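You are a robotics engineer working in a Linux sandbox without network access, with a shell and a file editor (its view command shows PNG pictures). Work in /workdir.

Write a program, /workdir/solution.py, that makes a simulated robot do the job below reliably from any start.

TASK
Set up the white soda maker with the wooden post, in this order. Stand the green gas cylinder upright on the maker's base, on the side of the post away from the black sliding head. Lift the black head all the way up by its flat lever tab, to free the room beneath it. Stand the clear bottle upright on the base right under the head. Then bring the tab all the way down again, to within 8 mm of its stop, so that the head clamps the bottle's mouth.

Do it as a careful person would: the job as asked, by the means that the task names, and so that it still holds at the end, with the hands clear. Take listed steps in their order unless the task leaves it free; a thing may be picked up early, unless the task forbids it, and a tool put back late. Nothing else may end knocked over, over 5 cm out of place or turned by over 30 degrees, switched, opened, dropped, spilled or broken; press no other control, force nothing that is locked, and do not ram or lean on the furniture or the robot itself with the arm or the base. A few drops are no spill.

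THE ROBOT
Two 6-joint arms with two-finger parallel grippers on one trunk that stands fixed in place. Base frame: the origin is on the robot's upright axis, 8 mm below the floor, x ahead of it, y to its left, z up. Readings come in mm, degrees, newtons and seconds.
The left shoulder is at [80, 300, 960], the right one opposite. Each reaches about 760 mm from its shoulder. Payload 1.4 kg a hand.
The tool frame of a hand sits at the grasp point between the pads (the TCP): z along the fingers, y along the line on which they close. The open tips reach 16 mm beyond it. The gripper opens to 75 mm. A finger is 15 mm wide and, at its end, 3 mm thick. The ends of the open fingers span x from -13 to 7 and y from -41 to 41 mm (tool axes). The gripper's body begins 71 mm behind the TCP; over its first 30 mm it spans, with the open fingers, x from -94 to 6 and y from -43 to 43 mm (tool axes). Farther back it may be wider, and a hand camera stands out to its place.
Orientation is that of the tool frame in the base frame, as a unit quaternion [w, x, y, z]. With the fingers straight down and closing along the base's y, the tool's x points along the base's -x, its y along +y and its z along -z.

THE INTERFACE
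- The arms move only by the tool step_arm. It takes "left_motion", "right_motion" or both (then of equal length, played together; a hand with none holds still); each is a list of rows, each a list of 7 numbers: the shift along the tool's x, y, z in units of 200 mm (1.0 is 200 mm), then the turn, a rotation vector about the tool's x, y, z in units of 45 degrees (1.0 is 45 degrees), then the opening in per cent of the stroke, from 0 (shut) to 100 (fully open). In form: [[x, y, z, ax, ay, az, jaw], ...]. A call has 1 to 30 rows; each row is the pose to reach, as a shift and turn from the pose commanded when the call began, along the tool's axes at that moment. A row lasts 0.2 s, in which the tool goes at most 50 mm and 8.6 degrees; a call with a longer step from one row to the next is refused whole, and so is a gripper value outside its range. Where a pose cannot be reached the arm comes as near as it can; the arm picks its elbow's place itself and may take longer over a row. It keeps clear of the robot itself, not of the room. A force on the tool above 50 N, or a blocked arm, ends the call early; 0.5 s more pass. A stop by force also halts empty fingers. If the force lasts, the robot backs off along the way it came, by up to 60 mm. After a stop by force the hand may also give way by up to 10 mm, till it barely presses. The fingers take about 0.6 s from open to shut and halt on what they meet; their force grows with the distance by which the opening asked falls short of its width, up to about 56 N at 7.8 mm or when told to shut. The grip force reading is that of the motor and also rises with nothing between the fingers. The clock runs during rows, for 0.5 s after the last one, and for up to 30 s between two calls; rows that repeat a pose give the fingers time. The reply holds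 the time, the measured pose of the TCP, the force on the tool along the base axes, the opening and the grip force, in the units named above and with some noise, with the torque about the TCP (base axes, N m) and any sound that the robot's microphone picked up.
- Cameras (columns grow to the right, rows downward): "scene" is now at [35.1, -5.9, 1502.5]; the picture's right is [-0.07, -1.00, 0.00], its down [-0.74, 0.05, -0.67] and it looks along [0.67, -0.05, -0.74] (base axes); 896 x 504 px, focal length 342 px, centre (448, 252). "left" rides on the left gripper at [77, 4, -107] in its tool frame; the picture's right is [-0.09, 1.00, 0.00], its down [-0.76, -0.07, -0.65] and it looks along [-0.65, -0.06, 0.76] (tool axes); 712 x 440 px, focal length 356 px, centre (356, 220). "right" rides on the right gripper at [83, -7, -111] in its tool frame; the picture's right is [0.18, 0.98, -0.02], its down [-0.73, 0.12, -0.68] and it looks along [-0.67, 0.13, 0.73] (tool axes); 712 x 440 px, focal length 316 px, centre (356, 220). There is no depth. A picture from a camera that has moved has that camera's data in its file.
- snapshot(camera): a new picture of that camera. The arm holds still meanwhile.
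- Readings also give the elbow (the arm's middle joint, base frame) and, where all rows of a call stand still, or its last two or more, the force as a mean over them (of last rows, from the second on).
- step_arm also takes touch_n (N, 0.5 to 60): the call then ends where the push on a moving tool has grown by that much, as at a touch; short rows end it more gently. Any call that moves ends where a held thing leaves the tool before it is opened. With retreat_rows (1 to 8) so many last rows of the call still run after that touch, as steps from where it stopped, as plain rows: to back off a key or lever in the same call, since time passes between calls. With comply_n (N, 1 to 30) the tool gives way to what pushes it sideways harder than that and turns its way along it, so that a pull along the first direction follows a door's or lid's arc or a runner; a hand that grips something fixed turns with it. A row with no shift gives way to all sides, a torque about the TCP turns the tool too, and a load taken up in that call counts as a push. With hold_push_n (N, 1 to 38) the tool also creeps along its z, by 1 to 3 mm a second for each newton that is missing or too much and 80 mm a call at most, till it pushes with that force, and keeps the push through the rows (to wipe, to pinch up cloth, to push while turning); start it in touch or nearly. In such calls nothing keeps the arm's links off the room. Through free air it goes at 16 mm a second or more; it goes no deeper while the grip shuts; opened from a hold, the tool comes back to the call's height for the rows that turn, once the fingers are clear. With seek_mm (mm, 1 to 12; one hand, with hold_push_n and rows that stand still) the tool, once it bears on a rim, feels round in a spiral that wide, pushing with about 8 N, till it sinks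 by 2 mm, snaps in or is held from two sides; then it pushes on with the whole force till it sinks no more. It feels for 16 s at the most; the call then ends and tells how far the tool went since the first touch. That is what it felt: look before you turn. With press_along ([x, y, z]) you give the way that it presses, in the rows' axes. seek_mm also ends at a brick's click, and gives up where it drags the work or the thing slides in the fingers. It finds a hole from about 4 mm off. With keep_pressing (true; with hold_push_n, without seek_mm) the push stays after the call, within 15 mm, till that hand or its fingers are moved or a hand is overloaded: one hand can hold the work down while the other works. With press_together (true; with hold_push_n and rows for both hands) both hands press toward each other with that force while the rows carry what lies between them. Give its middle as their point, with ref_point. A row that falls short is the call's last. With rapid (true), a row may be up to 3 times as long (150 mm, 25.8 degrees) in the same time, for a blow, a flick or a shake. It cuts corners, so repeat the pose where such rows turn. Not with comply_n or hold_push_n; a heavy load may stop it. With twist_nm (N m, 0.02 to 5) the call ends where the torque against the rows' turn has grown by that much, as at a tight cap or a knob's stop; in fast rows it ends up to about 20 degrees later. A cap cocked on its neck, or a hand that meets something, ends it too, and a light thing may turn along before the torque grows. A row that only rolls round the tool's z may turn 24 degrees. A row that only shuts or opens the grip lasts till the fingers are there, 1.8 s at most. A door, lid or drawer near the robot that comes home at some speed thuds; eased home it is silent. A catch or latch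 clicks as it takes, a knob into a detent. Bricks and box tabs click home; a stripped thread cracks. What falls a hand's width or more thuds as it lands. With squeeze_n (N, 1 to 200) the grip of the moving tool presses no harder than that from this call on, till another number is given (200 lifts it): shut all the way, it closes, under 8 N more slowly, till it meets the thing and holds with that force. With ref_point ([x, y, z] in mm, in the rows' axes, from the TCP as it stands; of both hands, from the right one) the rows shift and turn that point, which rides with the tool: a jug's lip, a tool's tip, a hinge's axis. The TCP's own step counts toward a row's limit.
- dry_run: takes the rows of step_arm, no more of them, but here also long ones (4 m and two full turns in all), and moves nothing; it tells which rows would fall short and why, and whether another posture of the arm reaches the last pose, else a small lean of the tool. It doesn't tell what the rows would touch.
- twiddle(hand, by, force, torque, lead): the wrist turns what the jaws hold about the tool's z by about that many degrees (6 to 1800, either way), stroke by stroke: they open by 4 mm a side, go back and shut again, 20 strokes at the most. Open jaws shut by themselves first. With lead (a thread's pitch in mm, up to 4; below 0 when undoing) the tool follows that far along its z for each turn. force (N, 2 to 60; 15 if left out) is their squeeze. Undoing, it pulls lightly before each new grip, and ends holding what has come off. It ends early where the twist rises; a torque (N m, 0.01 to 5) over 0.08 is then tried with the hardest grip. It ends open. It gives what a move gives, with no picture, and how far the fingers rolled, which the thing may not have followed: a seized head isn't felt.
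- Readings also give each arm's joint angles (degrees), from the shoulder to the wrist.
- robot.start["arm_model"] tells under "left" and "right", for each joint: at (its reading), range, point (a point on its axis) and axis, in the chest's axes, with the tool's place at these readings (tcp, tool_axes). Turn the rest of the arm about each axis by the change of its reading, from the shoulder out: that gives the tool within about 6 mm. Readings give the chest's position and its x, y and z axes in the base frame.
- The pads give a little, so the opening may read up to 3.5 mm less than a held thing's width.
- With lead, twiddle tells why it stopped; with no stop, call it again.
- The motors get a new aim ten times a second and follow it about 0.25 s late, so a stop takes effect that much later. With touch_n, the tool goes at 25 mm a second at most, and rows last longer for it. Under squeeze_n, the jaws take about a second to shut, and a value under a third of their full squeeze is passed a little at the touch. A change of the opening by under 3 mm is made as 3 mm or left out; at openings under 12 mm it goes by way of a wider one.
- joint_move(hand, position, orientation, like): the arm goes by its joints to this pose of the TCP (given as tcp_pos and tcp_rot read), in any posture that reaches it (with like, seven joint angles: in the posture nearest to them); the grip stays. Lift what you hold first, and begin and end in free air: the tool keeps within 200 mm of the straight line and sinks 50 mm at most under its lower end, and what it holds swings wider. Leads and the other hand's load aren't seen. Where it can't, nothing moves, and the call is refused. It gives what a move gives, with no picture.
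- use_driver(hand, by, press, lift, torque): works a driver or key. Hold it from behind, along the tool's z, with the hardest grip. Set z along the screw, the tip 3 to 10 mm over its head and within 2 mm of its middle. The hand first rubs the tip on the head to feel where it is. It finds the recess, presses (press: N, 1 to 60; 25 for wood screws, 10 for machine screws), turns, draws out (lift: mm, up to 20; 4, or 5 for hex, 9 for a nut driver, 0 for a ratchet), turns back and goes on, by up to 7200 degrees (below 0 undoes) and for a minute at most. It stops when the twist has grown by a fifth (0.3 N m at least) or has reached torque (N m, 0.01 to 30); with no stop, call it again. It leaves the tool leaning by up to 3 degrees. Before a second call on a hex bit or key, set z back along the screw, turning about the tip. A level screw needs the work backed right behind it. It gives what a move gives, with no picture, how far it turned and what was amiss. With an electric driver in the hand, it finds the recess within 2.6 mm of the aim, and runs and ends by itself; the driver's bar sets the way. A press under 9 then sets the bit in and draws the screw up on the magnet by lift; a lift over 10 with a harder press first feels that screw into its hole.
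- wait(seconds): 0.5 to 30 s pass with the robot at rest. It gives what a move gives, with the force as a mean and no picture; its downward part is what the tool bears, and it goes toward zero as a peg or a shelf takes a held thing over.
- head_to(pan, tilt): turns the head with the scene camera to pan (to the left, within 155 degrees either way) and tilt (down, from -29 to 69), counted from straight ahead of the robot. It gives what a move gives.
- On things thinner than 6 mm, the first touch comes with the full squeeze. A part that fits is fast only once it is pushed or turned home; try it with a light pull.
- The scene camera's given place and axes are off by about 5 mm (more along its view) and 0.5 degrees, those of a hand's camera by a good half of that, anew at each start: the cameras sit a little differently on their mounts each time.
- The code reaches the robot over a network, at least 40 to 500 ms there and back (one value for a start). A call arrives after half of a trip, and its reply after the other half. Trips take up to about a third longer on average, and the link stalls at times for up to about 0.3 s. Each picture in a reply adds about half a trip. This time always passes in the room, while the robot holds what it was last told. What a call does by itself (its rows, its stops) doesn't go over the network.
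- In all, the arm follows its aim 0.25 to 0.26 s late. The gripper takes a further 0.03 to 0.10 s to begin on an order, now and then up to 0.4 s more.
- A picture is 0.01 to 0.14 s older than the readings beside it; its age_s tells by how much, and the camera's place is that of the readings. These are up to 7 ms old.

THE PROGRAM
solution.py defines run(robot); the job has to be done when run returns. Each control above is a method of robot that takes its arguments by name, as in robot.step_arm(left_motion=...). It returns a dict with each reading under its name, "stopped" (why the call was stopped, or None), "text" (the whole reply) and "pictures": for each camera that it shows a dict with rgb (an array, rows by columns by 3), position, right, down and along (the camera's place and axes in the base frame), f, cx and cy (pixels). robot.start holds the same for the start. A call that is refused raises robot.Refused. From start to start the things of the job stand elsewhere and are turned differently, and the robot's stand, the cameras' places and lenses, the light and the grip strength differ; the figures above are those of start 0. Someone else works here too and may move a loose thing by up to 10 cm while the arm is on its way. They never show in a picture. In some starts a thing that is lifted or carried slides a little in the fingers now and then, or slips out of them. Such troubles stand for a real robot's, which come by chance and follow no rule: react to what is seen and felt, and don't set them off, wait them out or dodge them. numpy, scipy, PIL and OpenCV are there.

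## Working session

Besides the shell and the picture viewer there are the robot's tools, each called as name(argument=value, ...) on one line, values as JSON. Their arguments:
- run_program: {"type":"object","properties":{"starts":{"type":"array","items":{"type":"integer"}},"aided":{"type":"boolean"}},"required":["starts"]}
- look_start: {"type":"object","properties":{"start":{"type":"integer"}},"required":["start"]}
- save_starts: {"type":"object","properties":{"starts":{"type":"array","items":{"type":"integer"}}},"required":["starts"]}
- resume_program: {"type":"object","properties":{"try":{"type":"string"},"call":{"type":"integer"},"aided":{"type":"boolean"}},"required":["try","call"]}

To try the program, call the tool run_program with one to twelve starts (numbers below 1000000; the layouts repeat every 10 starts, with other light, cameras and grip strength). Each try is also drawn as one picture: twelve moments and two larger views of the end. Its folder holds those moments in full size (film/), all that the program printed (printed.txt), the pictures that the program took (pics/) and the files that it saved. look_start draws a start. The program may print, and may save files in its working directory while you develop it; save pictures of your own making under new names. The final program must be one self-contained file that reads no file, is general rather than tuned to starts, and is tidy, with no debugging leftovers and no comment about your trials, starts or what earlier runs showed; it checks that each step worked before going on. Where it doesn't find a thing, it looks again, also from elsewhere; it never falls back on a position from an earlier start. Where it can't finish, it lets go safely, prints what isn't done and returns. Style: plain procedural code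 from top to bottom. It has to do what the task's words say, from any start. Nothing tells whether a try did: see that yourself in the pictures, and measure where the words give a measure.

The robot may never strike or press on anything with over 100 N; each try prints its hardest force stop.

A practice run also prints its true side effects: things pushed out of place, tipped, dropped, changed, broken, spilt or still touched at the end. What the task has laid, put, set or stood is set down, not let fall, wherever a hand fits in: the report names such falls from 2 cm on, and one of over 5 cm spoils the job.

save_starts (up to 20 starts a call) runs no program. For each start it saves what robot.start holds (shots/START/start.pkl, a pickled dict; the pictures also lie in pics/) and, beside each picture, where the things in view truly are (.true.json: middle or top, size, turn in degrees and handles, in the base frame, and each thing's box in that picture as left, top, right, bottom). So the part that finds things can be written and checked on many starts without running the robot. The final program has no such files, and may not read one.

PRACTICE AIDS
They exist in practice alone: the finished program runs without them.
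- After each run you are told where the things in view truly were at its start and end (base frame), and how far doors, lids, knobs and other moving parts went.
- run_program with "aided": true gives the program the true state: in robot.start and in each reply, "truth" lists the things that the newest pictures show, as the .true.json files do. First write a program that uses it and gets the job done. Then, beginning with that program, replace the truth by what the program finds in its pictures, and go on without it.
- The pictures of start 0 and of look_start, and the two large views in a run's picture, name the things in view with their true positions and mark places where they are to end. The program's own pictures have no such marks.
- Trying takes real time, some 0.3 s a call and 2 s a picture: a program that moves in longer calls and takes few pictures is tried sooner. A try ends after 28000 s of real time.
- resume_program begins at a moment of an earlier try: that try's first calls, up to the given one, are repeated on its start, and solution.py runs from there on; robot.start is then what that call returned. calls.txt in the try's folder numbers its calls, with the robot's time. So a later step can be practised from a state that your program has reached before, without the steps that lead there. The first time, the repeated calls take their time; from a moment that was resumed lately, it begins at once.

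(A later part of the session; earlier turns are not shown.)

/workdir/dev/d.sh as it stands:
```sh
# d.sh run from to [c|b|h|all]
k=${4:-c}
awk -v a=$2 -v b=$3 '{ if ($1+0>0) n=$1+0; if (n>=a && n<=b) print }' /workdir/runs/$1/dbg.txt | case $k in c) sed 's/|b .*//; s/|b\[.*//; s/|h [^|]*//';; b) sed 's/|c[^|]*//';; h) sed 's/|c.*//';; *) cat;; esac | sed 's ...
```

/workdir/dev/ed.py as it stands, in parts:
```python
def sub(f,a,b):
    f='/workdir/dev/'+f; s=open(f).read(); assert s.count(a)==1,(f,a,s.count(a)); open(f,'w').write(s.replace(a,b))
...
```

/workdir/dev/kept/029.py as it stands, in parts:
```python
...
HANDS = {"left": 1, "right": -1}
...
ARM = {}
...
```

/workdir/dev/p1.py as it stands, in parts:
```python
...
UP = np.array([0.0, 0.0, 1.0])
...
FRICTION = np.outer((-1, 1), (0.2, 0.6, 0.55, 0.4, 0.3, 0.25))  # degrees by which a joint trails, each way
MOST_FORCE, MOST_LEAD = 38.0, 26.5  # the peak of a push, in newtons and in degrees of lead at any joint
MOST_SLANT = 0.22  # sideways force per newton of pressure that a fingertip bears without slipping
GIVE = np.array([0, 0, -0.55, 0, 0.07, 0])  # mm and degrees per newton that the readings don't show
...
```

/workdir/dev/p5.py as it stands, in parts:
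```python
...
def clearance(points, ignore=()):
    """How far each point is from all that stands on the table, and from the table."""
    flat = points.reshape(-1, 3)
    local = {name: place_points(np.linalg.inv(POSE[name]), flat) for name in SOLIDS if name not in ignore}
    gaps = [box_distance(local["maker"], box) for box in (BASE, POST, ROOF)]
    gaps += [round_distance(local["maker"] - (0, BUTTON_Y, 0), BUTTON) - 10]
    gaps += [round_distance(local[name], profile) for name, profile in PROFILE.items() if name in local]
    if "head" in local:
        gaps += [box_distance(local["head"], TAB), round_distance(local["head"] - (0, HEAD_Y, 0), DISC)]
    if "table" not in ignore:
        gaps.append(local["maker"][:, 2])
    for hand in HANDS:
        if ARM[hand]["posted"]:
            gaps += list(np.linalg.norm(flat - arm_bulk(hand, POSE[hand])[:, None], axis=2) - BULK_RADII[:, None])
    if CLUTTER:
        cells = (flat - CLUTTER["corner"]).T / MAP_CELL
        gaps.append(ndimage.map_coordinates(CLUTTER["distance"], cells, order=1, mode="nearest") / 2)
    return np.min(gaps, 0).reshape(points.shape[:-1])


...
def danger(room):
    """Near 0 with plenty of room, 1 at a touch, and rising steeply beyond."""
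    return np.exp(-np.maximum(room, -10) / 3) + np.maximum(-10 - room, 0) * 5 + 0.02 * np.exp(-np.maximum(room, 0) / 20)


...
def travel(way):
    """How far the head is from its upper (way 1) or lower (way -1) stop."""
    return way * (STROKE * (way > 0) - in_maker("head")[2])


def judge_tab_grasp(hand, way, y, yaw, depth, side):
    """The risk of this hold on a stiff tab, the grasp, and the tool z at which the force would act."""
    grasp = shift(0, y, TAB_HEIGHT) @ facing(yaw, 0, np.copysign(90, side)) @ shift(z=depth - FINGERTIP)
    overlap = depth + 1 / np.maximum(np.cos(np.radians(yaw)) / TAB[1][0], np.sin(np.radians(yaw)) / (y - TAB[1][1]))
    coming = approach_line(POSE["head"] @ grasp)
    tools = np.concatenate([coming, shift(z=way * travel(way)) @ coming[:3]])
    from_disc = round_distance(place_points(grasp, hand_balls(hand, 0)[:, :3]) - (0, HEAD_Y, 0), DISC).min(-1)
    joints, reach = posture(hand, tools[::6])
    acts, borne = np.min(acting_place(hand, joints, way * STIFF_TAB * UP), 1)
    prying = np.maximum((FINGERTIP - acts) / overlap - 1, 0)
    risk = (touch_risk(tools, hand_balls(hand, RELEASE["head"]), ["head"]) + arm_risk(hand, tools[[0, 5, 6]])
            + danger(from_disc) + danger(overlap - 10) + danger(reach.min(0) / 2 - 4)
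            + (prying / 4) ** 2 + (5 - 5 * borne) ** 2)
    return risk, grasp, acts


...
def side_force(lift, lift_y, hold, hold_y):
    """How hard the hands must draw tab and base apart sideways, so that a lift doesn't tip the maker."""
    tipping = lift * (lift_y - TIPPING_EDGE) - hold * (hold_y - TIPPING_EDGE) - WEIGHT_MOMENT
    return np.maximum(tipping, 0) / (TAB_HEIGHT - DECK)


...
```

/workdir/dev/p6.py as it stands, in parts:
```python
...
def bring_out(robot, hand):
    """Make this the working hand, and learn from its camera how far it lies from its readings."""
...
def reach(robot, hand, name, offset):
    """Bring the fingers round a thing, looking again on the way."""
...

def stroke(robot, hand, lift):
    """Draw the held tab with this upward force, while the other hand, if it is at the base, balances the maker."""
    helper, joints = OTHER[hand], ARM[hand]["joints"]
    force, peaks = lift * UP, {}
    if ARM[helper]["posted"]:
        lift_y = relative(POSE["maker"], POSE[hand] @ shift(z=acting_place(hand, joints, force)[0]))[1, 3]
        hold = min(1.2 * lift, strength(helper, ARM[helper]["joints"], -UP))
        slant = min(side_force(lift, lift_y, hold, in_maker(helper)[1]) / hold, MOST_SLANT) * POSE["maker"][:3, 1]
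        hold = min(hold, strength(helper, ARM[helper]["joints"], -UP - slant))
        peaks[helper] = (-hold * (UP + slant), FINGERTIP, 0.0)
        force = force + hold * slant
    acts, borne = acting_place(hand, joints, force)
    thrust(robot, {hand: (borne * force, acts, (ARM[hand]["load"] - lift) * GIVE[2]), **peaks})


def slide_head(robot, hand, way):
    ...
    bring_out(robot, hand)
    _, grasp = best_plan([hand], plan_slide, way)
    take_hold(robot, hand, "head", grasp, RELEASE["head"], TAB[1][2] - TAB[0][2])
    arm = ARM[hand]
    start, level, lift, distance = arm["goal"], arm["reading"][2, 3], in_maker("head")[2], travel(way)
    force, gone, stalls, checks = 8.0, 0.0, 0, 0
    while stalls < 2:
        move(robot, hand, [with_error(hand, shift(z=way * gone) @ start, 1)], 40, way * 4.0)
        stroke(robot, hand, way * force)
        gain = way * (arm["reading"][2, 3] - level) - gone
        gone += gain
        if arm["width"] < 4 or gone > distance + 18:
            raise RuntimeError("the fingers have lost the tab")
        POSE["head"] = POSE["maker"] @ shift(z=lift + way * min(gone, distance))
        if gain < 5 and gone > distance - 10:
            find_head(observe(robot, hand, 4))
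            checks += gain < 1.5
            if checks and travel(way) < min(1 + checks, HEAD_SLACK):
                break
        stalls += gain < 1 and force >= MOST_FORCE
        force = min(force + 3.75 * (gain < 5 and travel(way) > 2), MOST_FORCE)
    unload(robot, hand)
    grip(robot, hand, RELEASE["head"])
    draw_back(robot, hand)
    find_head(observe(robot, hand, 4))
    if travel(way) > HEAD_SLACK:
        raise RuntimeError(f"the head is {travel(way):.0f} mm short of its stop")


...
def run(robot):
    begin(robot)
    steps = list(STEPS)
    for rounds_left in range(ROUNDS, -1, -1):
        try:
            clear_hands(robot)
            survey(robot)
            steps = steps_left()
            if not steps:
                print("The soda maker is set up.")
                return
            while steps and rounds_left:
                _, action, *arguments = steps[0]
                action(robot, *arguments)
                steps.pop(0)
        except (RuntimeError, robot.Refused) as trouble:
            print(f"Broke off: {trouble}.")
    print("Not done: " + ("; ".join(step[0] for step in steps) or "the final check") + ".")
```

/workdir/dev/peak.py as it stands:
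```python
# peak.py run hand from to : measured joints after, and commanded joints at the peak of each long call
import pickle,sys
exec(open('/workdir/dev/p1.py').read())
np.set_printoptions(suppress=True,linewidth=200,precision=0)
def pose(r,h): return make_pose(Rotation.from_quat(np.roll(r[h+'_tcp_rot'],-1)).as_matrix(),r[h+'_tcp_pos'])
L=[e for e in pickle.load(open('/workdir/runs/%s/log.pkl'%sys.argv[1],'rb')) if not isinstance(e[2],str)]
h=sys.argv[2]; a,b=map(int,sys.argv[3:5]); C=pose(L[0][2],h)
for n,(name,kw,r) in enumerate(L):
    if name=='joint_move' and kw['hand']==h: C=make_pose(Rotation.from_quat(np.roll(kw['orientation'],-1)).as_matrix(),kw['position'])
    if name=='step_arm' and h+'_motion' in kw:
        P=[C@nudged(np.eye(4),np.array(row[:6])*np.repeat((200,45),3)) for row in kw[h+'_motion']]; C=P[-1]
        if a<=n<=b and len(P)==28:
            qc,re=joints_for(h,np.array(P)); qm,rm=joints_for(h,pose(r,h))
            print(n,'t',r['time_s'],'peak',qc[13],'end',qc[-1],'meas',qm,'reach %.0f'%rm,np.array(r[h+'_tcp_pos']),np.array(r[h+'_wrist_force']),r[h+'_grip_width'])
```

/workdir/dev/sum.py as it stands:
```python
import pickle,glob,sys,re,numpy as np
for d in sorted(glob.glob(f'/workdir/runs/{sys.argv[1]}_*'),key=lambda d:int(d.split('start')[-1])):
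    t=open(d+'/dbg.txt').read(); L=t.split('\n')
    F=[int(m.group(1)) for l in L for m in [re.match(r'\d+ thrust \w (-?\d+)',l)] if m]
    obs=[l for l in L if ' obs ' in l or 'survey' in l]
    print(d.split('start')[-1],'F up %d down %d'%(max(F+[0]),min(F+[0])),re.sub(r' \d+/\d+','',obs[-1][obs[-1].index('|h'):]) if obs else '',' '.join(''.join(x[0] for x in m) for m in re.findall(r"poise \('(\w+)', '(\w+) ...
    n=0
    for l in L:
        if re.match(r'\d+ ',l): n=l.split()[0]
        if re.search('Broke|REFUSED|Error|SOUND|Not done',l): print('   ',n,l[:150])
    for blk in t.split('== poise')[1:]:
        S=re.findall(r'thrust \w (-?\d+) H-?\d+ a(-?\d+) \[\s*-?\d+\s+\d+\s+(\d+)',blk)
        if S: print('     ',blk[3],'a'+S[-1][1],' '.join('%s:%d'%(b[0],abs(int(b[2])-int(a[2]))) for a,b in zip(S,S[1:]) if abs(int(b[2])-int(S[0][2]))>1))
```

```bash
cd /workdir/dev; export OMP_NUM_THREADS=1 OPENBLAS_NUM_THREADS=1; python3 ../dev/peak.py 029_start207 left 122 136 | sed 's/\. / /g; s/\.\]/]/g; s/  */ /g' | tail -4;  python3 ../dev/peak.py 029_start204 left 118 128 | sed 's/\. / /g; s/\.\]/]/g; s/  */ /g' | tail -4; python3 - <<'P'
from ed import *
sub('p5.py','danger(reach.min(0) / 2 - 4)','danger(reach.min(0) / 3 - 6)')
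sub('p6.py','''            while steps and rounds_left:
''','''            for hand in HANDS:
                if not ARM[hand]["error"].any():
                    bring_out(robot, hand)
            while steps and rounds_left:
''')
P
cd ..; (python3 dev/t5.py 0 > /tmp/o1 & python3 dev/t5.py 1 > /tmp/o2; wait); sort /tmp/o1 /tmp/o2 | sed 's/, / /g' | grep -v down
```

```text
129 t 227.6 peak [-17 40 41 -34 54 98] end [-17 48 50 -15 54 94] meas [-17 50 51 -11 53 91] reach 28 [ 680 -5 1140] [20 -6 3] 11.9
131 t 235.0 peak [-17 41 39 -32 54 98] end [-17 49 48 -12 54 94] meas [-17 50 50 -9 53 92] reach 25 [ 680 -4 1148] [17 -5 4] 11.6
133 t 242.2 peak [-17 41 36 -29 54 98] end [-17 50 45 -10 54 94] meas [-17 51 45 -5 53 92] reach 19 [ 682 -3 1157] [-0 -1 0] 11.6
135 t 246.7 peak [-17 42 32 -26 54 98] end [-17 50 42 -8 54 94] meas [-17 51 41 3 53 95] reach 15 [ 679 -0 1162] [-10 6 -4] 11.9
121 t 210.3 peak [-32 46 33 -34 -1 97] end [-34 56 43 -16 2 91] meas [-34 57 44 -10 2 90] reach 18 [ 693 -77 1112] [ 6 -4 -0] 11.7
123 t 217.4 peak [-32 46 31 -32 -1 97] end [-34 56 41 -15 2 91] meas [-34 58 42 -9 2 90] reach 16 [ 694 -77 1115] [ 2 -1 -1] 11.7
125 t 224.6 peak [-32 45 28 -30 -0 98] end [-34 56 40 -14 2 91] meas [-34 58 39 -9 2 90] reach 13 [ 692 -78 1139] [ 9 -7 6] 12.1
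127 t 229.5 peak [-32 49 24 -21 -0 98] end [-34 58 32 -7 2 91] meas [-33 59 31 2 3 90] reach 6 [ 692 -76 1145] [-12 7 -5] 11.9
10 l 1.17 [123 -63 4 0 -51 77 39 1 87] a0 r 1.08 0.09 D23 reach 24
11 l 0.72 [113 -56 -5 -1 -52 93 28 22 89] a-18 r 0.61 0.11 D23 reach 50
12 l 0.32 [123 -8 17 -1 -51 93 28 19 -90] a-65 r 0.21 0.09 D21 reach 162
13 l 0.39 [123 -1 18 -1 -45 78 25 26 -92] a-62 r 0.21 0.17 D21 reach 90
14 l 2.35 [118 -35 -6 1 -51 91 41 3 79] a-60 r 2.23 0.09 D24 reach 15
14 r 2.94 [123 9 -3 -1 -48 79 17 -13 -89] a-30 r 1.27 1.30 D19 reach 56
15 l 0.59 [123 -11 5 0 -50 84 26 15 -90] a-62 r 0.49 0.09 D23 reach 33
15 r 2.86 [122 9 -6 0 -42 81 22 -31 -94] a-12 r 1.73 0.77 D20 reach 30
16 l 1.08 [117 -33 -6 -1 -52 35 52 19 104] a-45 r 0.89 0.13 D29 reach 26
16 r 13.27 [121 -4 -6 0 -33 42 15 9 -83] a-62 r 9.84 2.40 D22 reach 89
17 l 0.80 [118 -51 -1 -1 -51 45 43 -14 17] a-28 r 0.52 0.26 D30 reach 39
17 r 15.03 [112 -9 -6 0 -52 95 27 -79 -45] a-65 r 12.85 1.77 D35 reach 74
18 l 0.49 [113 -55 -6 -1 -52 48 37 43 -75] a0 r 0.23 0.15 D23 reach 53
19 l 1.13 [121 3 1 0 -52 50 26 15 82] a-62 r 0.86 0.14 D20 reach 88
```

```bash
cd /workdir/dev; python3 - <<'P'
from ed import *
sub('p5.py','danger(reach.min(0) / 3 - 6)','danger(reach.min(0) / 3 - 4)')
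sub('p6.py','(ARM[hand]["load"] - lift) * GIVE[2]), **peaks','way * min(travel(way), 5)), **peaks')
sub('p6.py','''def stroke(robot, hand, lift):
    """Draw the held tab with this upward force,''','''def stroke(robot, hand, way, pull):
    """Draw the held tab with this force,''')
sub('p6.py','force, peaks = lift * UP, {}','force, peaks = way * pull * UP, {}')
sub('p6.py','min(1.2 * lift,','min(1.2 * pull, 28,')
sub('p6.py','side_force(lift, lift_y, hold, in_maker','side_force(pull, lift_y, hold, in_maker')
sub('p6.py','stroke(robot, hand, way * force)','stroke(robot, hand, way, force)')
sub('p1.py','MOST_LEAD = 38.0','MOST_LEAD = 44.0')
sub('p6.py','force + 3.75 *','force + 3.6 *')
P
cd ..; bash dev/mk.sh
```

```text
(no output)
```

run_program(starts=[210,211,212,213,214,215,216,217,218,219], aided=true)

```text
start 210: the program ran to its end; ended at 362 s after 248 calls; force stops 0; side effects: none; picture: runs/030_start210/film.png
truly, at the start (base frame, mm): gas cylinder middle [581.0, -206.0, 1021.0], turned 48.0 degrees; soda maker gas cylinder bay top [740.0, -89.0, 908.0], turned -163.0 degrees; soda maker sealing head middle [698.0, 54.0, 1122.0], slid to 44.0 (shut 0.0, open 44.0); soda bottle middle [593.0, 137.0, 988.0], turned 102.0 degrees; soda maker bottle stand top [703.0, 36.0, 908.0], turned -163.0 degrees
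truly, at the end (base frame, mm): gas cylinder middle [742.0, -88.0, 1041.0], turned 55.0 degrees; soda maker gas cylinder bay top [741.0, -88.0, 908.0], turned -164.0 degrees; soda maker sealing head middle [699.0, 55.0, 1122.0], slid to 44.0 (shut 0.0, open 44.0); soda bottle middle [709.0, 40.0, 1008.0], turned 89.0 degrees; soda maker bottle stand top [704.0, 37.0, 908.0], turned -164.0 degrees
truly, parts that move: soda maker sealing head slides from 0 (shut) to 44 (open) mm: 44 at the start, -0 to 44 on the way, 44 at the end; soda maker gas button slides from 0 (shut) to 6 (open) mm: -0 at the start, -0 to -0 on the way, -0 at the end

start 211: the program ran to its end; ended at 412 s after 255 calls; force stops 0; side effects: none; picture: runs/030_start211/film.png
truly, at the start (base frame, mm): gas cylinder middle [621.0, -129.0, 1022.0], turned -151.0 degrees; soda maker gas cylinder bay top [762.0, -82.0, 910.0], turned -159.0 degrees; soda maker sealing head middle [710.0, 57.0, 1124.0], slid to 44.0 (shut 0.0, open 44.0); soda bottle middle [551.0, 133.0, 990.0], turned -40.0 degrees; soda maker bottle stand top [716.0, 39.0, 910.0], turned -159.0 degrees
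truly, at the end (base frame, mm): gas cylinder middle [765.0, -84.0, 1042.0], turned -160.0 degrees; soda maker gas cylinder bay top [763.0, -81.0, 910.0], turned -159.0 degrees; soda maker sealing head middle [710.0, 58.0, 1124.0], slid to 44.0 (shut 0.0, open 44.0); soda bottle middle [722.0, 40.0, 1010.0], turned -49.0 degrees; soda maker bottle stand top [717.0, 40.0, 910.0], turned -159.0 degrees
truly, parts that move: soda maker sealing head slides from 0 (shut) to 44 (open) mm: 44 at the start, -0 to 44 on the way, 44 at the end; soda maker gas button slides from 0 (shut) to 6 (open) mm: -0 at the start, -0 to -0 on the way, -0 at the end

start 212: the program ran to its end; ended at 400 s after 237 calls; force stops 0; side effects: none; picture: runs/030_start212/film.png
truly, at the start (base frame, mm): gas cylinder middle [577.0, -262.0, 1013.0], turned -79.0 degrees; soda maker gas cylinder bay top [651.0, -39.0, 900.0], turned -163.0 degrees; soda maker sealing head middle [608.0, 104.0, 1114.0], slid to 44.0 (shut 0.0, open 44.0); soda bottle middle [516.0, 332.0, 980.0], turned 132.0 degrees; soda maker bottle stand top [614.0, 86.0, 900.0], turned -163.0 degrees; can of lager middle [792.0, -237.0, 955.0], turned 157.0 degrees; soda maker middle [631.0, 28.0, 1048.0], turned -163.0 degrees
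truly, at the end (base frame, mm): gas cylinder middle [653.0, -39.0, 1033.0], turned -47.0 degrees; soda maker gas cylinder bay top [652.0, -39.0, 900.0], turned -164.0 degrees; soda maker sealing head middle [610.0, 104.0, 1114.0], slid to 44.0 (shut 0.0, open 44.0); soda bottle middle [622.0, 85.0, 1000.0], turned 112.0 degrees; soda maker bottle stand top [615.0, 86.0, 900.0], turned -164.0 degrees
truly, parts that move: soda maker sealing head slides from 0 (shut) to 44 (open) mm: 44 at the start, -0 to 44 on the way, 44 at the end; soda maker gas button slides from 0 (shut) to 6 (open) mm: -0 at the start, -0 to -0 on the way, -0 at the end

start 213: the program ran to its end; ended at 497 s after 267 calls; force stops 0; side effects: none; picture: runs/030_start213/film.png
truly, at the start (base frame, mm): gas cylinder middle [704.0, -235.0, 1016.0], turned 87.0 degrees; soda maker gas cylinder bay top [707.0, -6.0, 904.0], turned -176.0 degrees; soda maker sealing head middle [695.0, 143.0, 1118.0], slid to 44.0 (shut 0.0, open 44.0); soda bottle middle [515.0, 351.0, 984.0], turned 152.0 degrees; soda maker bottle stand top [697.0, 124.0, 904.0], turned -176.0 degrees; mayonnaise jar middle [562.0, -164.0, 947.0], turned 169.0 degrees; lid middle [562.0, -164.0, 1005.0], turned 169.0 degrees
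truly, at the end (base frame, mm): gas cylinder middle [707.0, -9.0, 1036.0], turned 67.0 degrees; soda maker gas cylinder bay top [707.0, -5.0, 904.0], turned -176.0 degrees; soda maker sealing head middle [697.0, 144.0, 1118.0], slid to 44.0 (shut 0.0, open 44.0); soda bottle middle [702.0, 125.0, 1004.0], turned 168.0 degrees; soda maker bottle stand top [698.0, 125.0, 904.0], turned -176.0 degrees
truly, parts that move: soda maker sealing head slides from 0 (shut) to 44 (open) mm: 44 at the start, -0 to 44 on the way, 44 at the end; soda maker gas button slides from 0 (shut) to 6 (open) mm: -0 at the start, -0 to -0 on the way, -0 at the end

start 214: the program ran to its end; ended at 735 s after 427 calls; force stops 1, the hardest at 50 N; side effects: none; picture: runs/030_start214/film.png
truly, at the start (base frame, mm): gas cylinder middle [638.0, -397.0, 1004.0], turned 74.0 degrees; soda maker gas cylinder bay top [687.0, -277.0, 892.0], turned 176.0 degrees; soda maker sealing head middle [697.0, -128.0, 1106.0], slid to 44.0 (shut 0.0, open 44.0); soda bottle middle [595.0, 38.0, 972.0], turned 24.0 degrees; soda maker bottle stand top [695.0, -147.0, 892.0], turned 176.0 degrees
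truly, at the end (base frame, mm): gas cylinder middle [690.0, -269.0, 1024.0], turned 109.0 degrees; soda maker gas cylinder bay top [690.0, -265.0, 892.0], turned 177.0 degrees; soda maker sealing head middle [698.0, -116.0, 1106.0], slid to 44.0 (shut 0.0, open 44.0); soda bottle middle [683.0, -135.0, 992.0], turned 18.0 degrees; soda maker bottle stand top [697.0, -135.0, 892.0], turned 177.0 degrees
truly, parts that move: soda maker sealing head slides from 0 (shut) to 44 (open) mm: 44 at the start, 3 to 44 on the way, 44 at the end; soda maker gas button slides from 0 (shut) to 6 (open) mm: -0 at the start, -0 to -0 on the way, -0 at the end

start 215: the program ran to its end; ended at 581 s after 336 calls; force stops 0; side effects: none; picture: runs/030_start215/film.png
truly, at the start (base frame, mm): gas cylinder middle [680.0, -354.0, 1020.0], turned -15.0 degrees; soda maker gas cylinder bay top [674.0, -222.0, 908.0], turned 175.0 degrees; soda maker sealing head middle [688.0, -74.0, 1122.0], slid to 44.0 (shut 0.0, open 44.0); soda bottle middle [647.0, 132.0, 988.0], turned 92.0 degrees; soda maker bottle stand top [686.0, -93.0, 908.0], turned 175.0 degrees; soda maker middle [681.0, -152.0, 1055.0], turned 175.0 degrees
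truly, at the end (base frame, mm): gas cylinder middle [679.0, -223.0, 1040.0], turned 15.0 degrees; soda maker gas cylinder bay top [674.0, -221.0, 908.0], turned 175.0 degrees; soda maker sealing head middle [687.0, -72.0, 1122.0], slid to 44.0 (shut 0.0, open 44.0); soda bottle middle [689.0, -93.0, 1008.0], turned 74.0 degrees; soda maker bottle stand top [685.0, -91.0, 908.0], turned 175.0 degrees
truly, parts that move: soda maker sealing head slides from 0 (shut) to 44 (open) mm: 44 at the start, -0 to 44 on the way, 44 at the end; soda maker gas button slides from 0 (shut) to 6 (open) mm: -0 at the start, -0 to -0 on the way, -0 at the end

start 216: the program ran to its end; ended at 412 s after 232 calls; force stops 0; side effects: none; picture: runs/030_start216/film.png
truly, at the start (base frame, mm): gas cylinder middle [638.0, -476.0, 1009.0], turned -72.0 degrees; soda maker gas cylinder bay top [663.0, -271.0, 896.0], turned 176.0 degrees; soda maker sealing head middle [673.0, -122.0, 1110.0], slid to 44.0 (shut 0.0, open 44.0); soda bottle middle [520.0, -21.0, 976.0], turned -134.0 degrees; soda maker bottle stand top [672.0, -141.0, 896.0], turned 176.0 degrees; soda maker middle [667.0, -201.0, 1044.0], turned 176.0 degrees; soda maker gas button middle [670.0, -171.0, 1216.0], slid to -0.0 (shut 0.0, open 6.0)
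truly, at the end (base frame, mm): gas cylinder middle [664.0, -269.0, 1029.0], turned -33.0 degrees; soda maker gas cylinder bay top [663.0, -270.0, 896.0], turned 176.0 degrees; soda maker sealing head middle [674.0, -121.0, 1110.0], slid to 44.0 (shut 0.0, open 44.0); soda bottle middle [677.0, -141.0, 996.0], turned -146.0 degrees; soda maker bottle stand top [673.0, -140.0, 896.0], turned 176.0 degrees
truly, parts that move: soda maker sealing head slides from 0 (shut) to 44 (open) mm: 44 at the start, 0 to 44 on the way, 44 at the end; soda maker gas button slides from 0 (shut) to 6 (open) mm: -0 at the start, -0 to -0 on the way, -0 at the end

start 217: the program ran to its end; ended at 423 s after 256 calls; force stops 0; side effects: none; picture: runs/030_start217/film.png
truly, at the start (base frame, mm): gas cylinder middle [676.0, -291.0, 1018.0], turned -83.0 degrees; soda maker gas cylinder bay top [708.0, -195.0, 906.0], turned -170.0 degrees; soda maker sealing head middle [681.0, -48.0, 1120.0], slid to 44.0 (shut 0.0, open 44.0); soda bottle middle [516.0, 8.0, 986.0], turned 13.0 degrees; soda maker bottle stand top [685.0, -67.0, 906.0], turned -170.0 degrees; can of chickpeas middle [523.0, -228.0, 941.0], turned -106.0 degrees; tin of sauerkraut middle [812.0, 172.0, 945.0], turned -136.0 degrees
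truly, at the end (base frame, mm): gas cylinder middle [709.0, -194.0, 1038.0], turned -67.0 degrees; soda maker gas cylinder bay top [708.0, -195.0, 906.0], turned -170.0 degrees; soda maker sealing head middle [681.0, -48.0, 1120.0], slid to 44.0 (shut 0.0, open 44.0); soda bottle middle [687.0, -69.0, 1006.0], turned 5.0 degrees; soda maker bottle stand top [685.0, -67.0, 906.0], turned -170.0 degrees; can of chickpeas middle [523.0, -228.0, 941.0], turned -106.0 degrees
truly, parts that move: soda maker sealing head slides from 0 (shut) to 44 (open) mm: 44 at the start, -0 to 44 on the way, 44 at the end; soda maker gas button slides from 0 (shut) to 6 (open) mm: -0 at the start, -0 to -0 on the way, -0 at the end

start 218: the program ran to its end; ended at 454 s after 253 calls; force stops 0; side effects: none; picture: runs/030_start218/film.png
truly, at the start (base frame, mm): gas cylinder middle [613.0, -166.0, 1018.0], turned -65.0 degrees; soda maker gas cylinder bay top [674.0, 24.0, 906.0], turned -174.0 degrees; soda maker sealing head middle [660.0, 172.0, 1120.0], slid to 44.0 (shut 0.0, open 44.0); soda bottle middle [500.0, 212.0, 986.0], turned 176.0 degrees; soda maker bottle stand top [662.0, 153.0, 906.0], turned -174.0 degrees; tin of beetroot middle [770.0, -254.0, 941.0], turned 155.0 degrees; muscade spice jar middle [719.0, 323.0, 932.0], turned -137.0 degrees
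truly, at the end (base frame, mm): gas cylinder middle [676.0, 21.0, 1038.0], turned -39.0 degrees; soda maker gas cylinder bay top [675.0, 24.0, 906.0], turned -174.0 degrees; soda maker sealing head middle [660.0, 173.0, 1120.0], slid to 44.0 (shut 0.0, open 44.0); soda bottle middle [665.0, 154.0, 1006.0], turned 160.0 degrees; soda maker bottle stand top [662.0, 154.0, 906.0], turned -174.0 degrees
truly, parts that move: soda maker sealing head slides from 0 (shut) to 44 (open) mm: 44 at the start, -0 to 44 on the way, 44 at the end; soda maker gas button slides from 0 (shut) to 6 (open) mm: -0 at the start, -0 to -0 on the way, -0 at the end

start 219: the program ran to its end; ended at 529 s after 262 calls; force stops 0; side effects: none; picture: runs/030_start219/film.png
truly, at the start (base frame, mm): gas cylinder middle [585.0, -247.0, 1013.0], turned -11.0 degrees; soda maker gas cylinder bay top [720.0, 12.0, 901.0], turned -179.0 degrees; soda maker sealing head middle [717.0, 161.0, 1115.0], slid to 44.0 (shut 0.0, open 44.0); soda bottle middle [645.0, 314.0, 981.0], turned 94.0 degrees; soda maker bottle stand top [717.0, 142.0, 901.0], turned -179.0 degrees; tin of tomatoes middle [742.0, -255.0, 936.0], turned 34.0 degrees; soda maker middle [719.0, 82.0, 1048.0], turned -179.0 degrees
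truly, at the end (base frame, mm): gas cylinder middle [722.0, 10.0, 1033.0], turned 13.0 degrees; soda maker gas cylinder bay top [720.0, 12.0, 901.0], turned -179.0 degrees; soda maker sealing head middle [717.0, 161.0, 1115.0], slid to 44.0 (shut 0.0, open 44.0); soda bottle middle [724.0, 144.0, 1001.0], turned 92.0 degrees; soda maker bottle stand top [718.0, 142.0, 901.0], turned -179.0 degrees
truly, parts that move: soda maker sealing head slides from 0 (shut) to 44 (open) mm: 44 at the start, -0 to 44 on the way, 44 at the end; soda maker gas button slides from 0 (shut) to 6 (open) mm: -0 at the start, -0 to -0 on the way, -0 at the end
```

```bash
cd /workdir; python3 dev/sum.py 030 | cut -c1-160
```

```text
210 F up 15 down -12 |h -0.1 T0.0 |c[1 -71 20]0 d[-1 0 -1]0 |b[7 61 20]0 d[1 -1 0]0 lu ld
      l a0 12:6 12:5 15:13 15:16 15:4 15:0
      l a0 -12:16 -12:17 -12:9 -12:0
211 F up 26 down -22 |h -0.1 T0.0 |c[2 -73 20]0 d[1 0 0]0 |b[6 57 20]0 d[1 -1 0]0 lu ld
      l a-30 19:2 22:9 22:2 26:10 26:14 26:5 26:1
      l a0 -15:2 -19:4 -22:16 -22:21 -22:0
212 F up 12 down -12 |h 0.0 T0.0 |c[1 -71 20]0 d[-1 0 0]0 |b[6 57 20]0 d[-1 0 0]0 lu ld
      l a0 12:13 12:11 12:11 12:8 12:0
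      l a0 -12:28 -12:13 -12:0
213 F up 22 down -15 |h 0.2 T0.0 |c[0 -74 20]0 d[0 0 0]0 |b[5 60 20]0 d[1 0 0]0 lu ld
      l a-40 19:7 19:5 19:6 19:7 19:9 19:5 22:4 22:3
      l a0 -12:6 -12:5 -12:5 -15:13 -15:11 -15:3 -15:0
214 F up 30 down -19 |h -0.1 T0.0 |c[0 -74 20]0 d[0 0 0]0 |b[-13 60 20]0 d[1 0 0]0 lu ru rd
    139 Broke off: stopped in row 13 (left hand): the force on the tool passed its limit at 50 N (the readings are from after the stop); the commanded pose is
    300 Broke off: stopped in row 1 (right hand): the held thing left the tool; the commanded pose is now the measured one.
      l a-88 19:3 22:1 26:0 30:9 30:15 30:2
      r a0 22:2
      r a0 -19:10 -19:8 -19:10 -19:8 -19:4 -19:0
215 F up 33 down -22 |h -0.2 T0.0 |c[5 -72 20]0 d[0 0 0]0 |b[5 58 20]0 d[1 0 0]0 lu lu ld
    102 Broke off: the left hand is not where it was thought to be.
      l a-108 22:2 26:5 30:7 30:7 30:3 33:8 33:10 33:2 33:3
      l a-35 -19:4 -22:7 -22:9 -22:11 -22:12 -22:0
216 F up 12 down -8 |h -0.1 T0.0 |c[0 -69 20]0 d[0 0 -1]0 |b[5 59 20]0 d[1 0 0]0 lu rd
      l a0 12:23 12:20 12:2
      r a0 -8:20 -8:4 -8:1
217 F up 30 down -19 |h 0.1 T0.0 |c[2 -69 20]0 d[0 0 0]0 |b[4 57 20]0 d[2 -1 0]0 lu rd
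      l a-92 30:10 30:7 30:11 30:9 30:5 30:0
      r a0 -15:4 -19:8 -19:11 -19:10 -19:9 -19:0
218 F up 22 down -19 |h -0.1 T0.0 |c[0 -74 20]0 d[0 0 0]0 |b[4 60 20]0 d[1 1 0]0 lu ld
      l a0 19:1 22:8 22:7 22:10 22:10 22:8 22:0
      l a0 -15:1 -19:9 -19:14 -19:12 -19:7 -19:1
219 F up 33 down -19 |h 0.2 T0.0 |c[1 -72 20]0 d[-1 1 0]0 |b[7 62 20]0 d[1 0 0]0 lu ld
      l a-120 22:2 26:5 30:4 33:13 33:7 33:10 33:3 33:2
      l a0 -15:2 -19:7 -19:14 -19:15 -19:6 -19:0
```

```bash
cd /workdir; bash dev/d.sh 030_start214 280 430 b | grep -v "way_to\|thrust" | sed 's/e\[[^]]*\] //' | cut -c1-120; echo; bash dev/d.sh 030_start215 96 103 h | cut -c1-130;  bash dev/d.sh 030_start215 140 165 h | grep "obs l" | cut -c1-130; for s in 210 212 219; do grep "obs" runs/030_start$s/dbg.txt | grep -B3 -m1 " w60" | sed 's/e\[[^]]*\] //; s/|m.*|b/b/'; done
```

```text
283 obs r miss[1 -2 -2] L0.0 w28 |m 88/82[-3 -13 1 -1] |h 92/64 41.0 T40.8 |b 93/76[-110 228 0]0 d[1 -1 0]0
286 obs r miss[-1 -1 0] L0.0 w74 |m 87/93[-3 -13 1 -1] |h 91/84 41.2 T40.8 |b 85/57[-110 228 0]0 d[2 -1 0]0
289 obs r miss[0 -1 -1] L0.0 w74 |m 88/94[-3 -13 1 -1] |h 90/88 41.0 T40.8 |b 78/88[-113 227 0]0 d[-2 -2 0]0
292 obs r miss[0 1 1] L0.0 w74 |m 87/97[-3 -13 1 -1] |h 91/92 40.8 T40.8 |b 17/93[-112 226 0]0 d[-1 -3 0]0
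297 heave [8] True L1.6 z209 F [1.4, 1.3, -2.6]
299 obs r miss[0 0 13] L1.6 w32 |m 87/97[-3 -13 1 -1] |h 90/93 41.0 T40.8 |b 0/82[-88 236 7]4 d[9 4 6]1
300 STOPPED stopped in row 1 (right hand): the held thing left the tool; the commanded pose is now the measured one
Broke off: stopped in row 1 (right hand): the held thing left the tool; the commanded pose is now the measured one.
320 survey |m[-3 -13 1 -1] |h 40.8 T40.8 |b[-106 231 0]0 d[-1 -1 0]0
 plan_stand 99.54 [191 -18.3 -20.8 -29.5 36.7]
 plan_stand 0.08 [191 -9 2.9 -7 8.6]
324 obs r miss[0 -1 -3] L0.0 w0 |m 88/87[-3 -13 1 -1] |h 92/55 40.9 T40.8 |b 92/74[-105 231 0]0 d[1 0 0]0
327 obs r miss[0 1 1] L0.0 w75 |m 88/92[-3 -13 1 -1] |h 91/85 41.1 T40.8 |b 88/54[-105 232 0]0 d[1 0 0]0
330 obs r miss[0 1 1] L0.0 w75 |m 87/94[-3 -13 1 -1] |h 91/88 40.9 T40.8 |b 79/82[-107 231 0]0 d[-1 -1 0]0
333 obs r miss[-1 2 1] L0.0 w75 |m 87/97[-3 -13 1 -1] |h 92/92 40.7 T40.8 |b 44/92[-107 229 0]0 d[-1 -2 0]0
337 heave [8] True L1.6 z202 F [4.8, 4.4, -2.6]
339 obs r miss[0 2 2] L1.6 w40 |m 87/98[-3 -13 1 -1] |h 91/94 40.9 T40.8 |b 0/92[-106 229 10]0 d[-1 -2 1]0
343 obs r miss[0 1 6] L1.6 w40 |m 82/88[-3 -13 1 -1] |h 93/80 40.9 T40.8 |b 0/92[-122 88 41]2 d[0 1 1]2
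352 obs r miss[-1 0 0] L1.6 w40 |m 84/88[-3 -13 1 -1] |h 93/83 40.6 T40.8 |b 0/79[-65 69 25]2 d[1 0 -3]1
361 obs r miss[0 -1 2] L1.6 w40 |m 91/94[-3 -12 1 -1] |h 91/96 40.3 T40.8 |b 0/89[9 57 25]3 d[7 0 -1]2
368 obs r miss[0 0 -2] L0.0 w60 |m 81/95[-3 -13 1 -1] |h 92/92 40.8 T40.7 |b 42/59[-3 59 20]0 d[10 -1 0]0
 plan_slide 1.39 [123 -16.8 -5.7 -0.3]
 plan_slide 0.30 [123 0.2 -3.5 -1 ]
== poise ('right', 'down') 615.1
370 obs r miss[0 0 -2] L0.0 w60 |m 82/95[-3 -13 1 -1] |h 92/92 40.5 T40.7 |b 85/81[-12 59 20]0 d[1 -1 0]0
 plan_slide 0.31 [123 0.4 -3.7 -0.9]
373 obs r miss[-1 0 1] L0.0 w28 |m 80/86[-3 -13 1 -1] |h 94/85 40.7 T40.7 |b 92/96[-13 60 20]0 d[0 -1 0]0
376 obs r miss[-1 0 1] L0.0 w28 |m 81/89[-3 -13 1 -1] |h 93/91 40.6 T40.7 |b 80/97[-14 60 20]0 d[0 -1 0]0
380 obs r miss[0 0 1] L0.0 w28 |m 82/91[-3 -13 1 -1] |h 89/88 40.5 T40.7 |b 80/96[-13 60 20]0 d[0 -1 0]0
400 obs r miss[1 -1 -4] L-4.0 w12 |m 80/86[-3 -13 1 -1] |h 93/95 -0.4 T0.0 |b 80/96[-13 60 20]0 d[0 0 0]0
404 obs r miss[0 0 0] L-4.0 w12 |m 82/88[-3 -13 1 -1] |h 91/96 -0.0 T0.0 |b 77/96[-14 60 20]0 d[0 0 0]0
409 obs r miss[0 -1 -4] L0.0 w28 |m 84/82[-3 -13 1 -1] |h 93/91 0.1 T0.0 |b 86/91[-14 60 20]0 d[0 1 0]0
427 survey |m[-3 -13 1 -1] |h -0.1 T0.0 |b[-13 60 20]0 d[1 0 0]0
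The soda maker is set up.

99 obs l e[1.1 -3.1 -5.7 1.2 1 1.2] miss[2 2 -3] L0.0 w75 |m 84/81[0 -3 -2 0] |h 90/69 -0.6 T0.0 
 plan_slide 0.43 [123 -13.1 5.2 -1 ]
 way_to 0.64 [-0.1 18.1 37.9]
102 obs l e[-2.9 -2.8 -11.3 2.6 4 3.1] miss[0 0 0] L0.0 w28 |m 85/30[0 -3 -2 0] |h 91/29 -0.8 T0.0 
Broke off: the left hand is not where it was thought to be.
 way_to 0.02 [ 3.7 1.7 15.7]
 way_to 0.01 [ 5 3 19.6]
147 obs l e[-0.5 2.6 -7.5 1.4 0.7 1.5] miss[3 2 -4] L0.0 w28 |m 86/82[0 -3 -2 -1] |h 91/75 -0.5 T0.0 
150 obs l e[2.9 -4 -15.7 1.4 4.1 4.1] miss[1 1 0] L0.0 w28 |m 86/99[0 -3 -2 -1] |h 88/0 -0.3 T0.0 
153 obs l e[4.6 -7.6 -18.4 2.1 3 4.2] miss[-1 0 0] L0.0 w28 |m 85/91[0 -3 -2 -1] |h 87/88 0.1 T0.0 
157 obs l e[3.8 -9.2 -19.5 2.2 2.9 4.1] miss[0 0 1] L0.0 w28 |m 84/93[0 -3 -2 -1] |h 82/91 -0.1 T0.0 
170 obs r miss[-1 -1 9] L1.6 w41 b 63/88[-116 79 44]3 d[0 1 -1]3
180 obs r miss[0 -1 0] L1.6 w41 b 66/83[-70 68 29]0 d[0 1 -1]1
189 obs r miss[0 -1 0] L1.6 w41 b 82/88[-2 61 22]1 d[0 1 1]1
196 obs r miss[0 -1 -5] L0.0 w60 b 78/68[5 62 20]0 d[0 1 0]0
167 obs l miss[1 -1 0] L0.8 w40 b 54/94[-122 92 30]1 d[-2 -1 -1]1
175 obs l miss[0 1 -1] L0.8 w40 b 0/90[-72 74 30]0 d[-1 0 1]1
184 obs l miss[0 0 0] L0.8 w40 b 0/93[0 62 23]1 d[-2 2 2]1
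191 obs l miss[0 2 -3] L0.0 w60 b 89/86[4 58 20]0 d[-2 0 0]0
181 obs l miss[2 1 0] L0.8 w40 b 88/92[-120 83 32]1 d[0 1 1]1
189 obs l miss[1 1 1] L0.8 w40 b 71/89[-69 68 31]0 d[1 1 1]1
198 obs l miss[2 1 0] L0.8 w40 b 73/88[2 62 22]0 d[1 1 1]0
205 obs l miss[0 0 0] L0.0 w60 b 76/84[5 62 20]0 d[0 0 0]0
```

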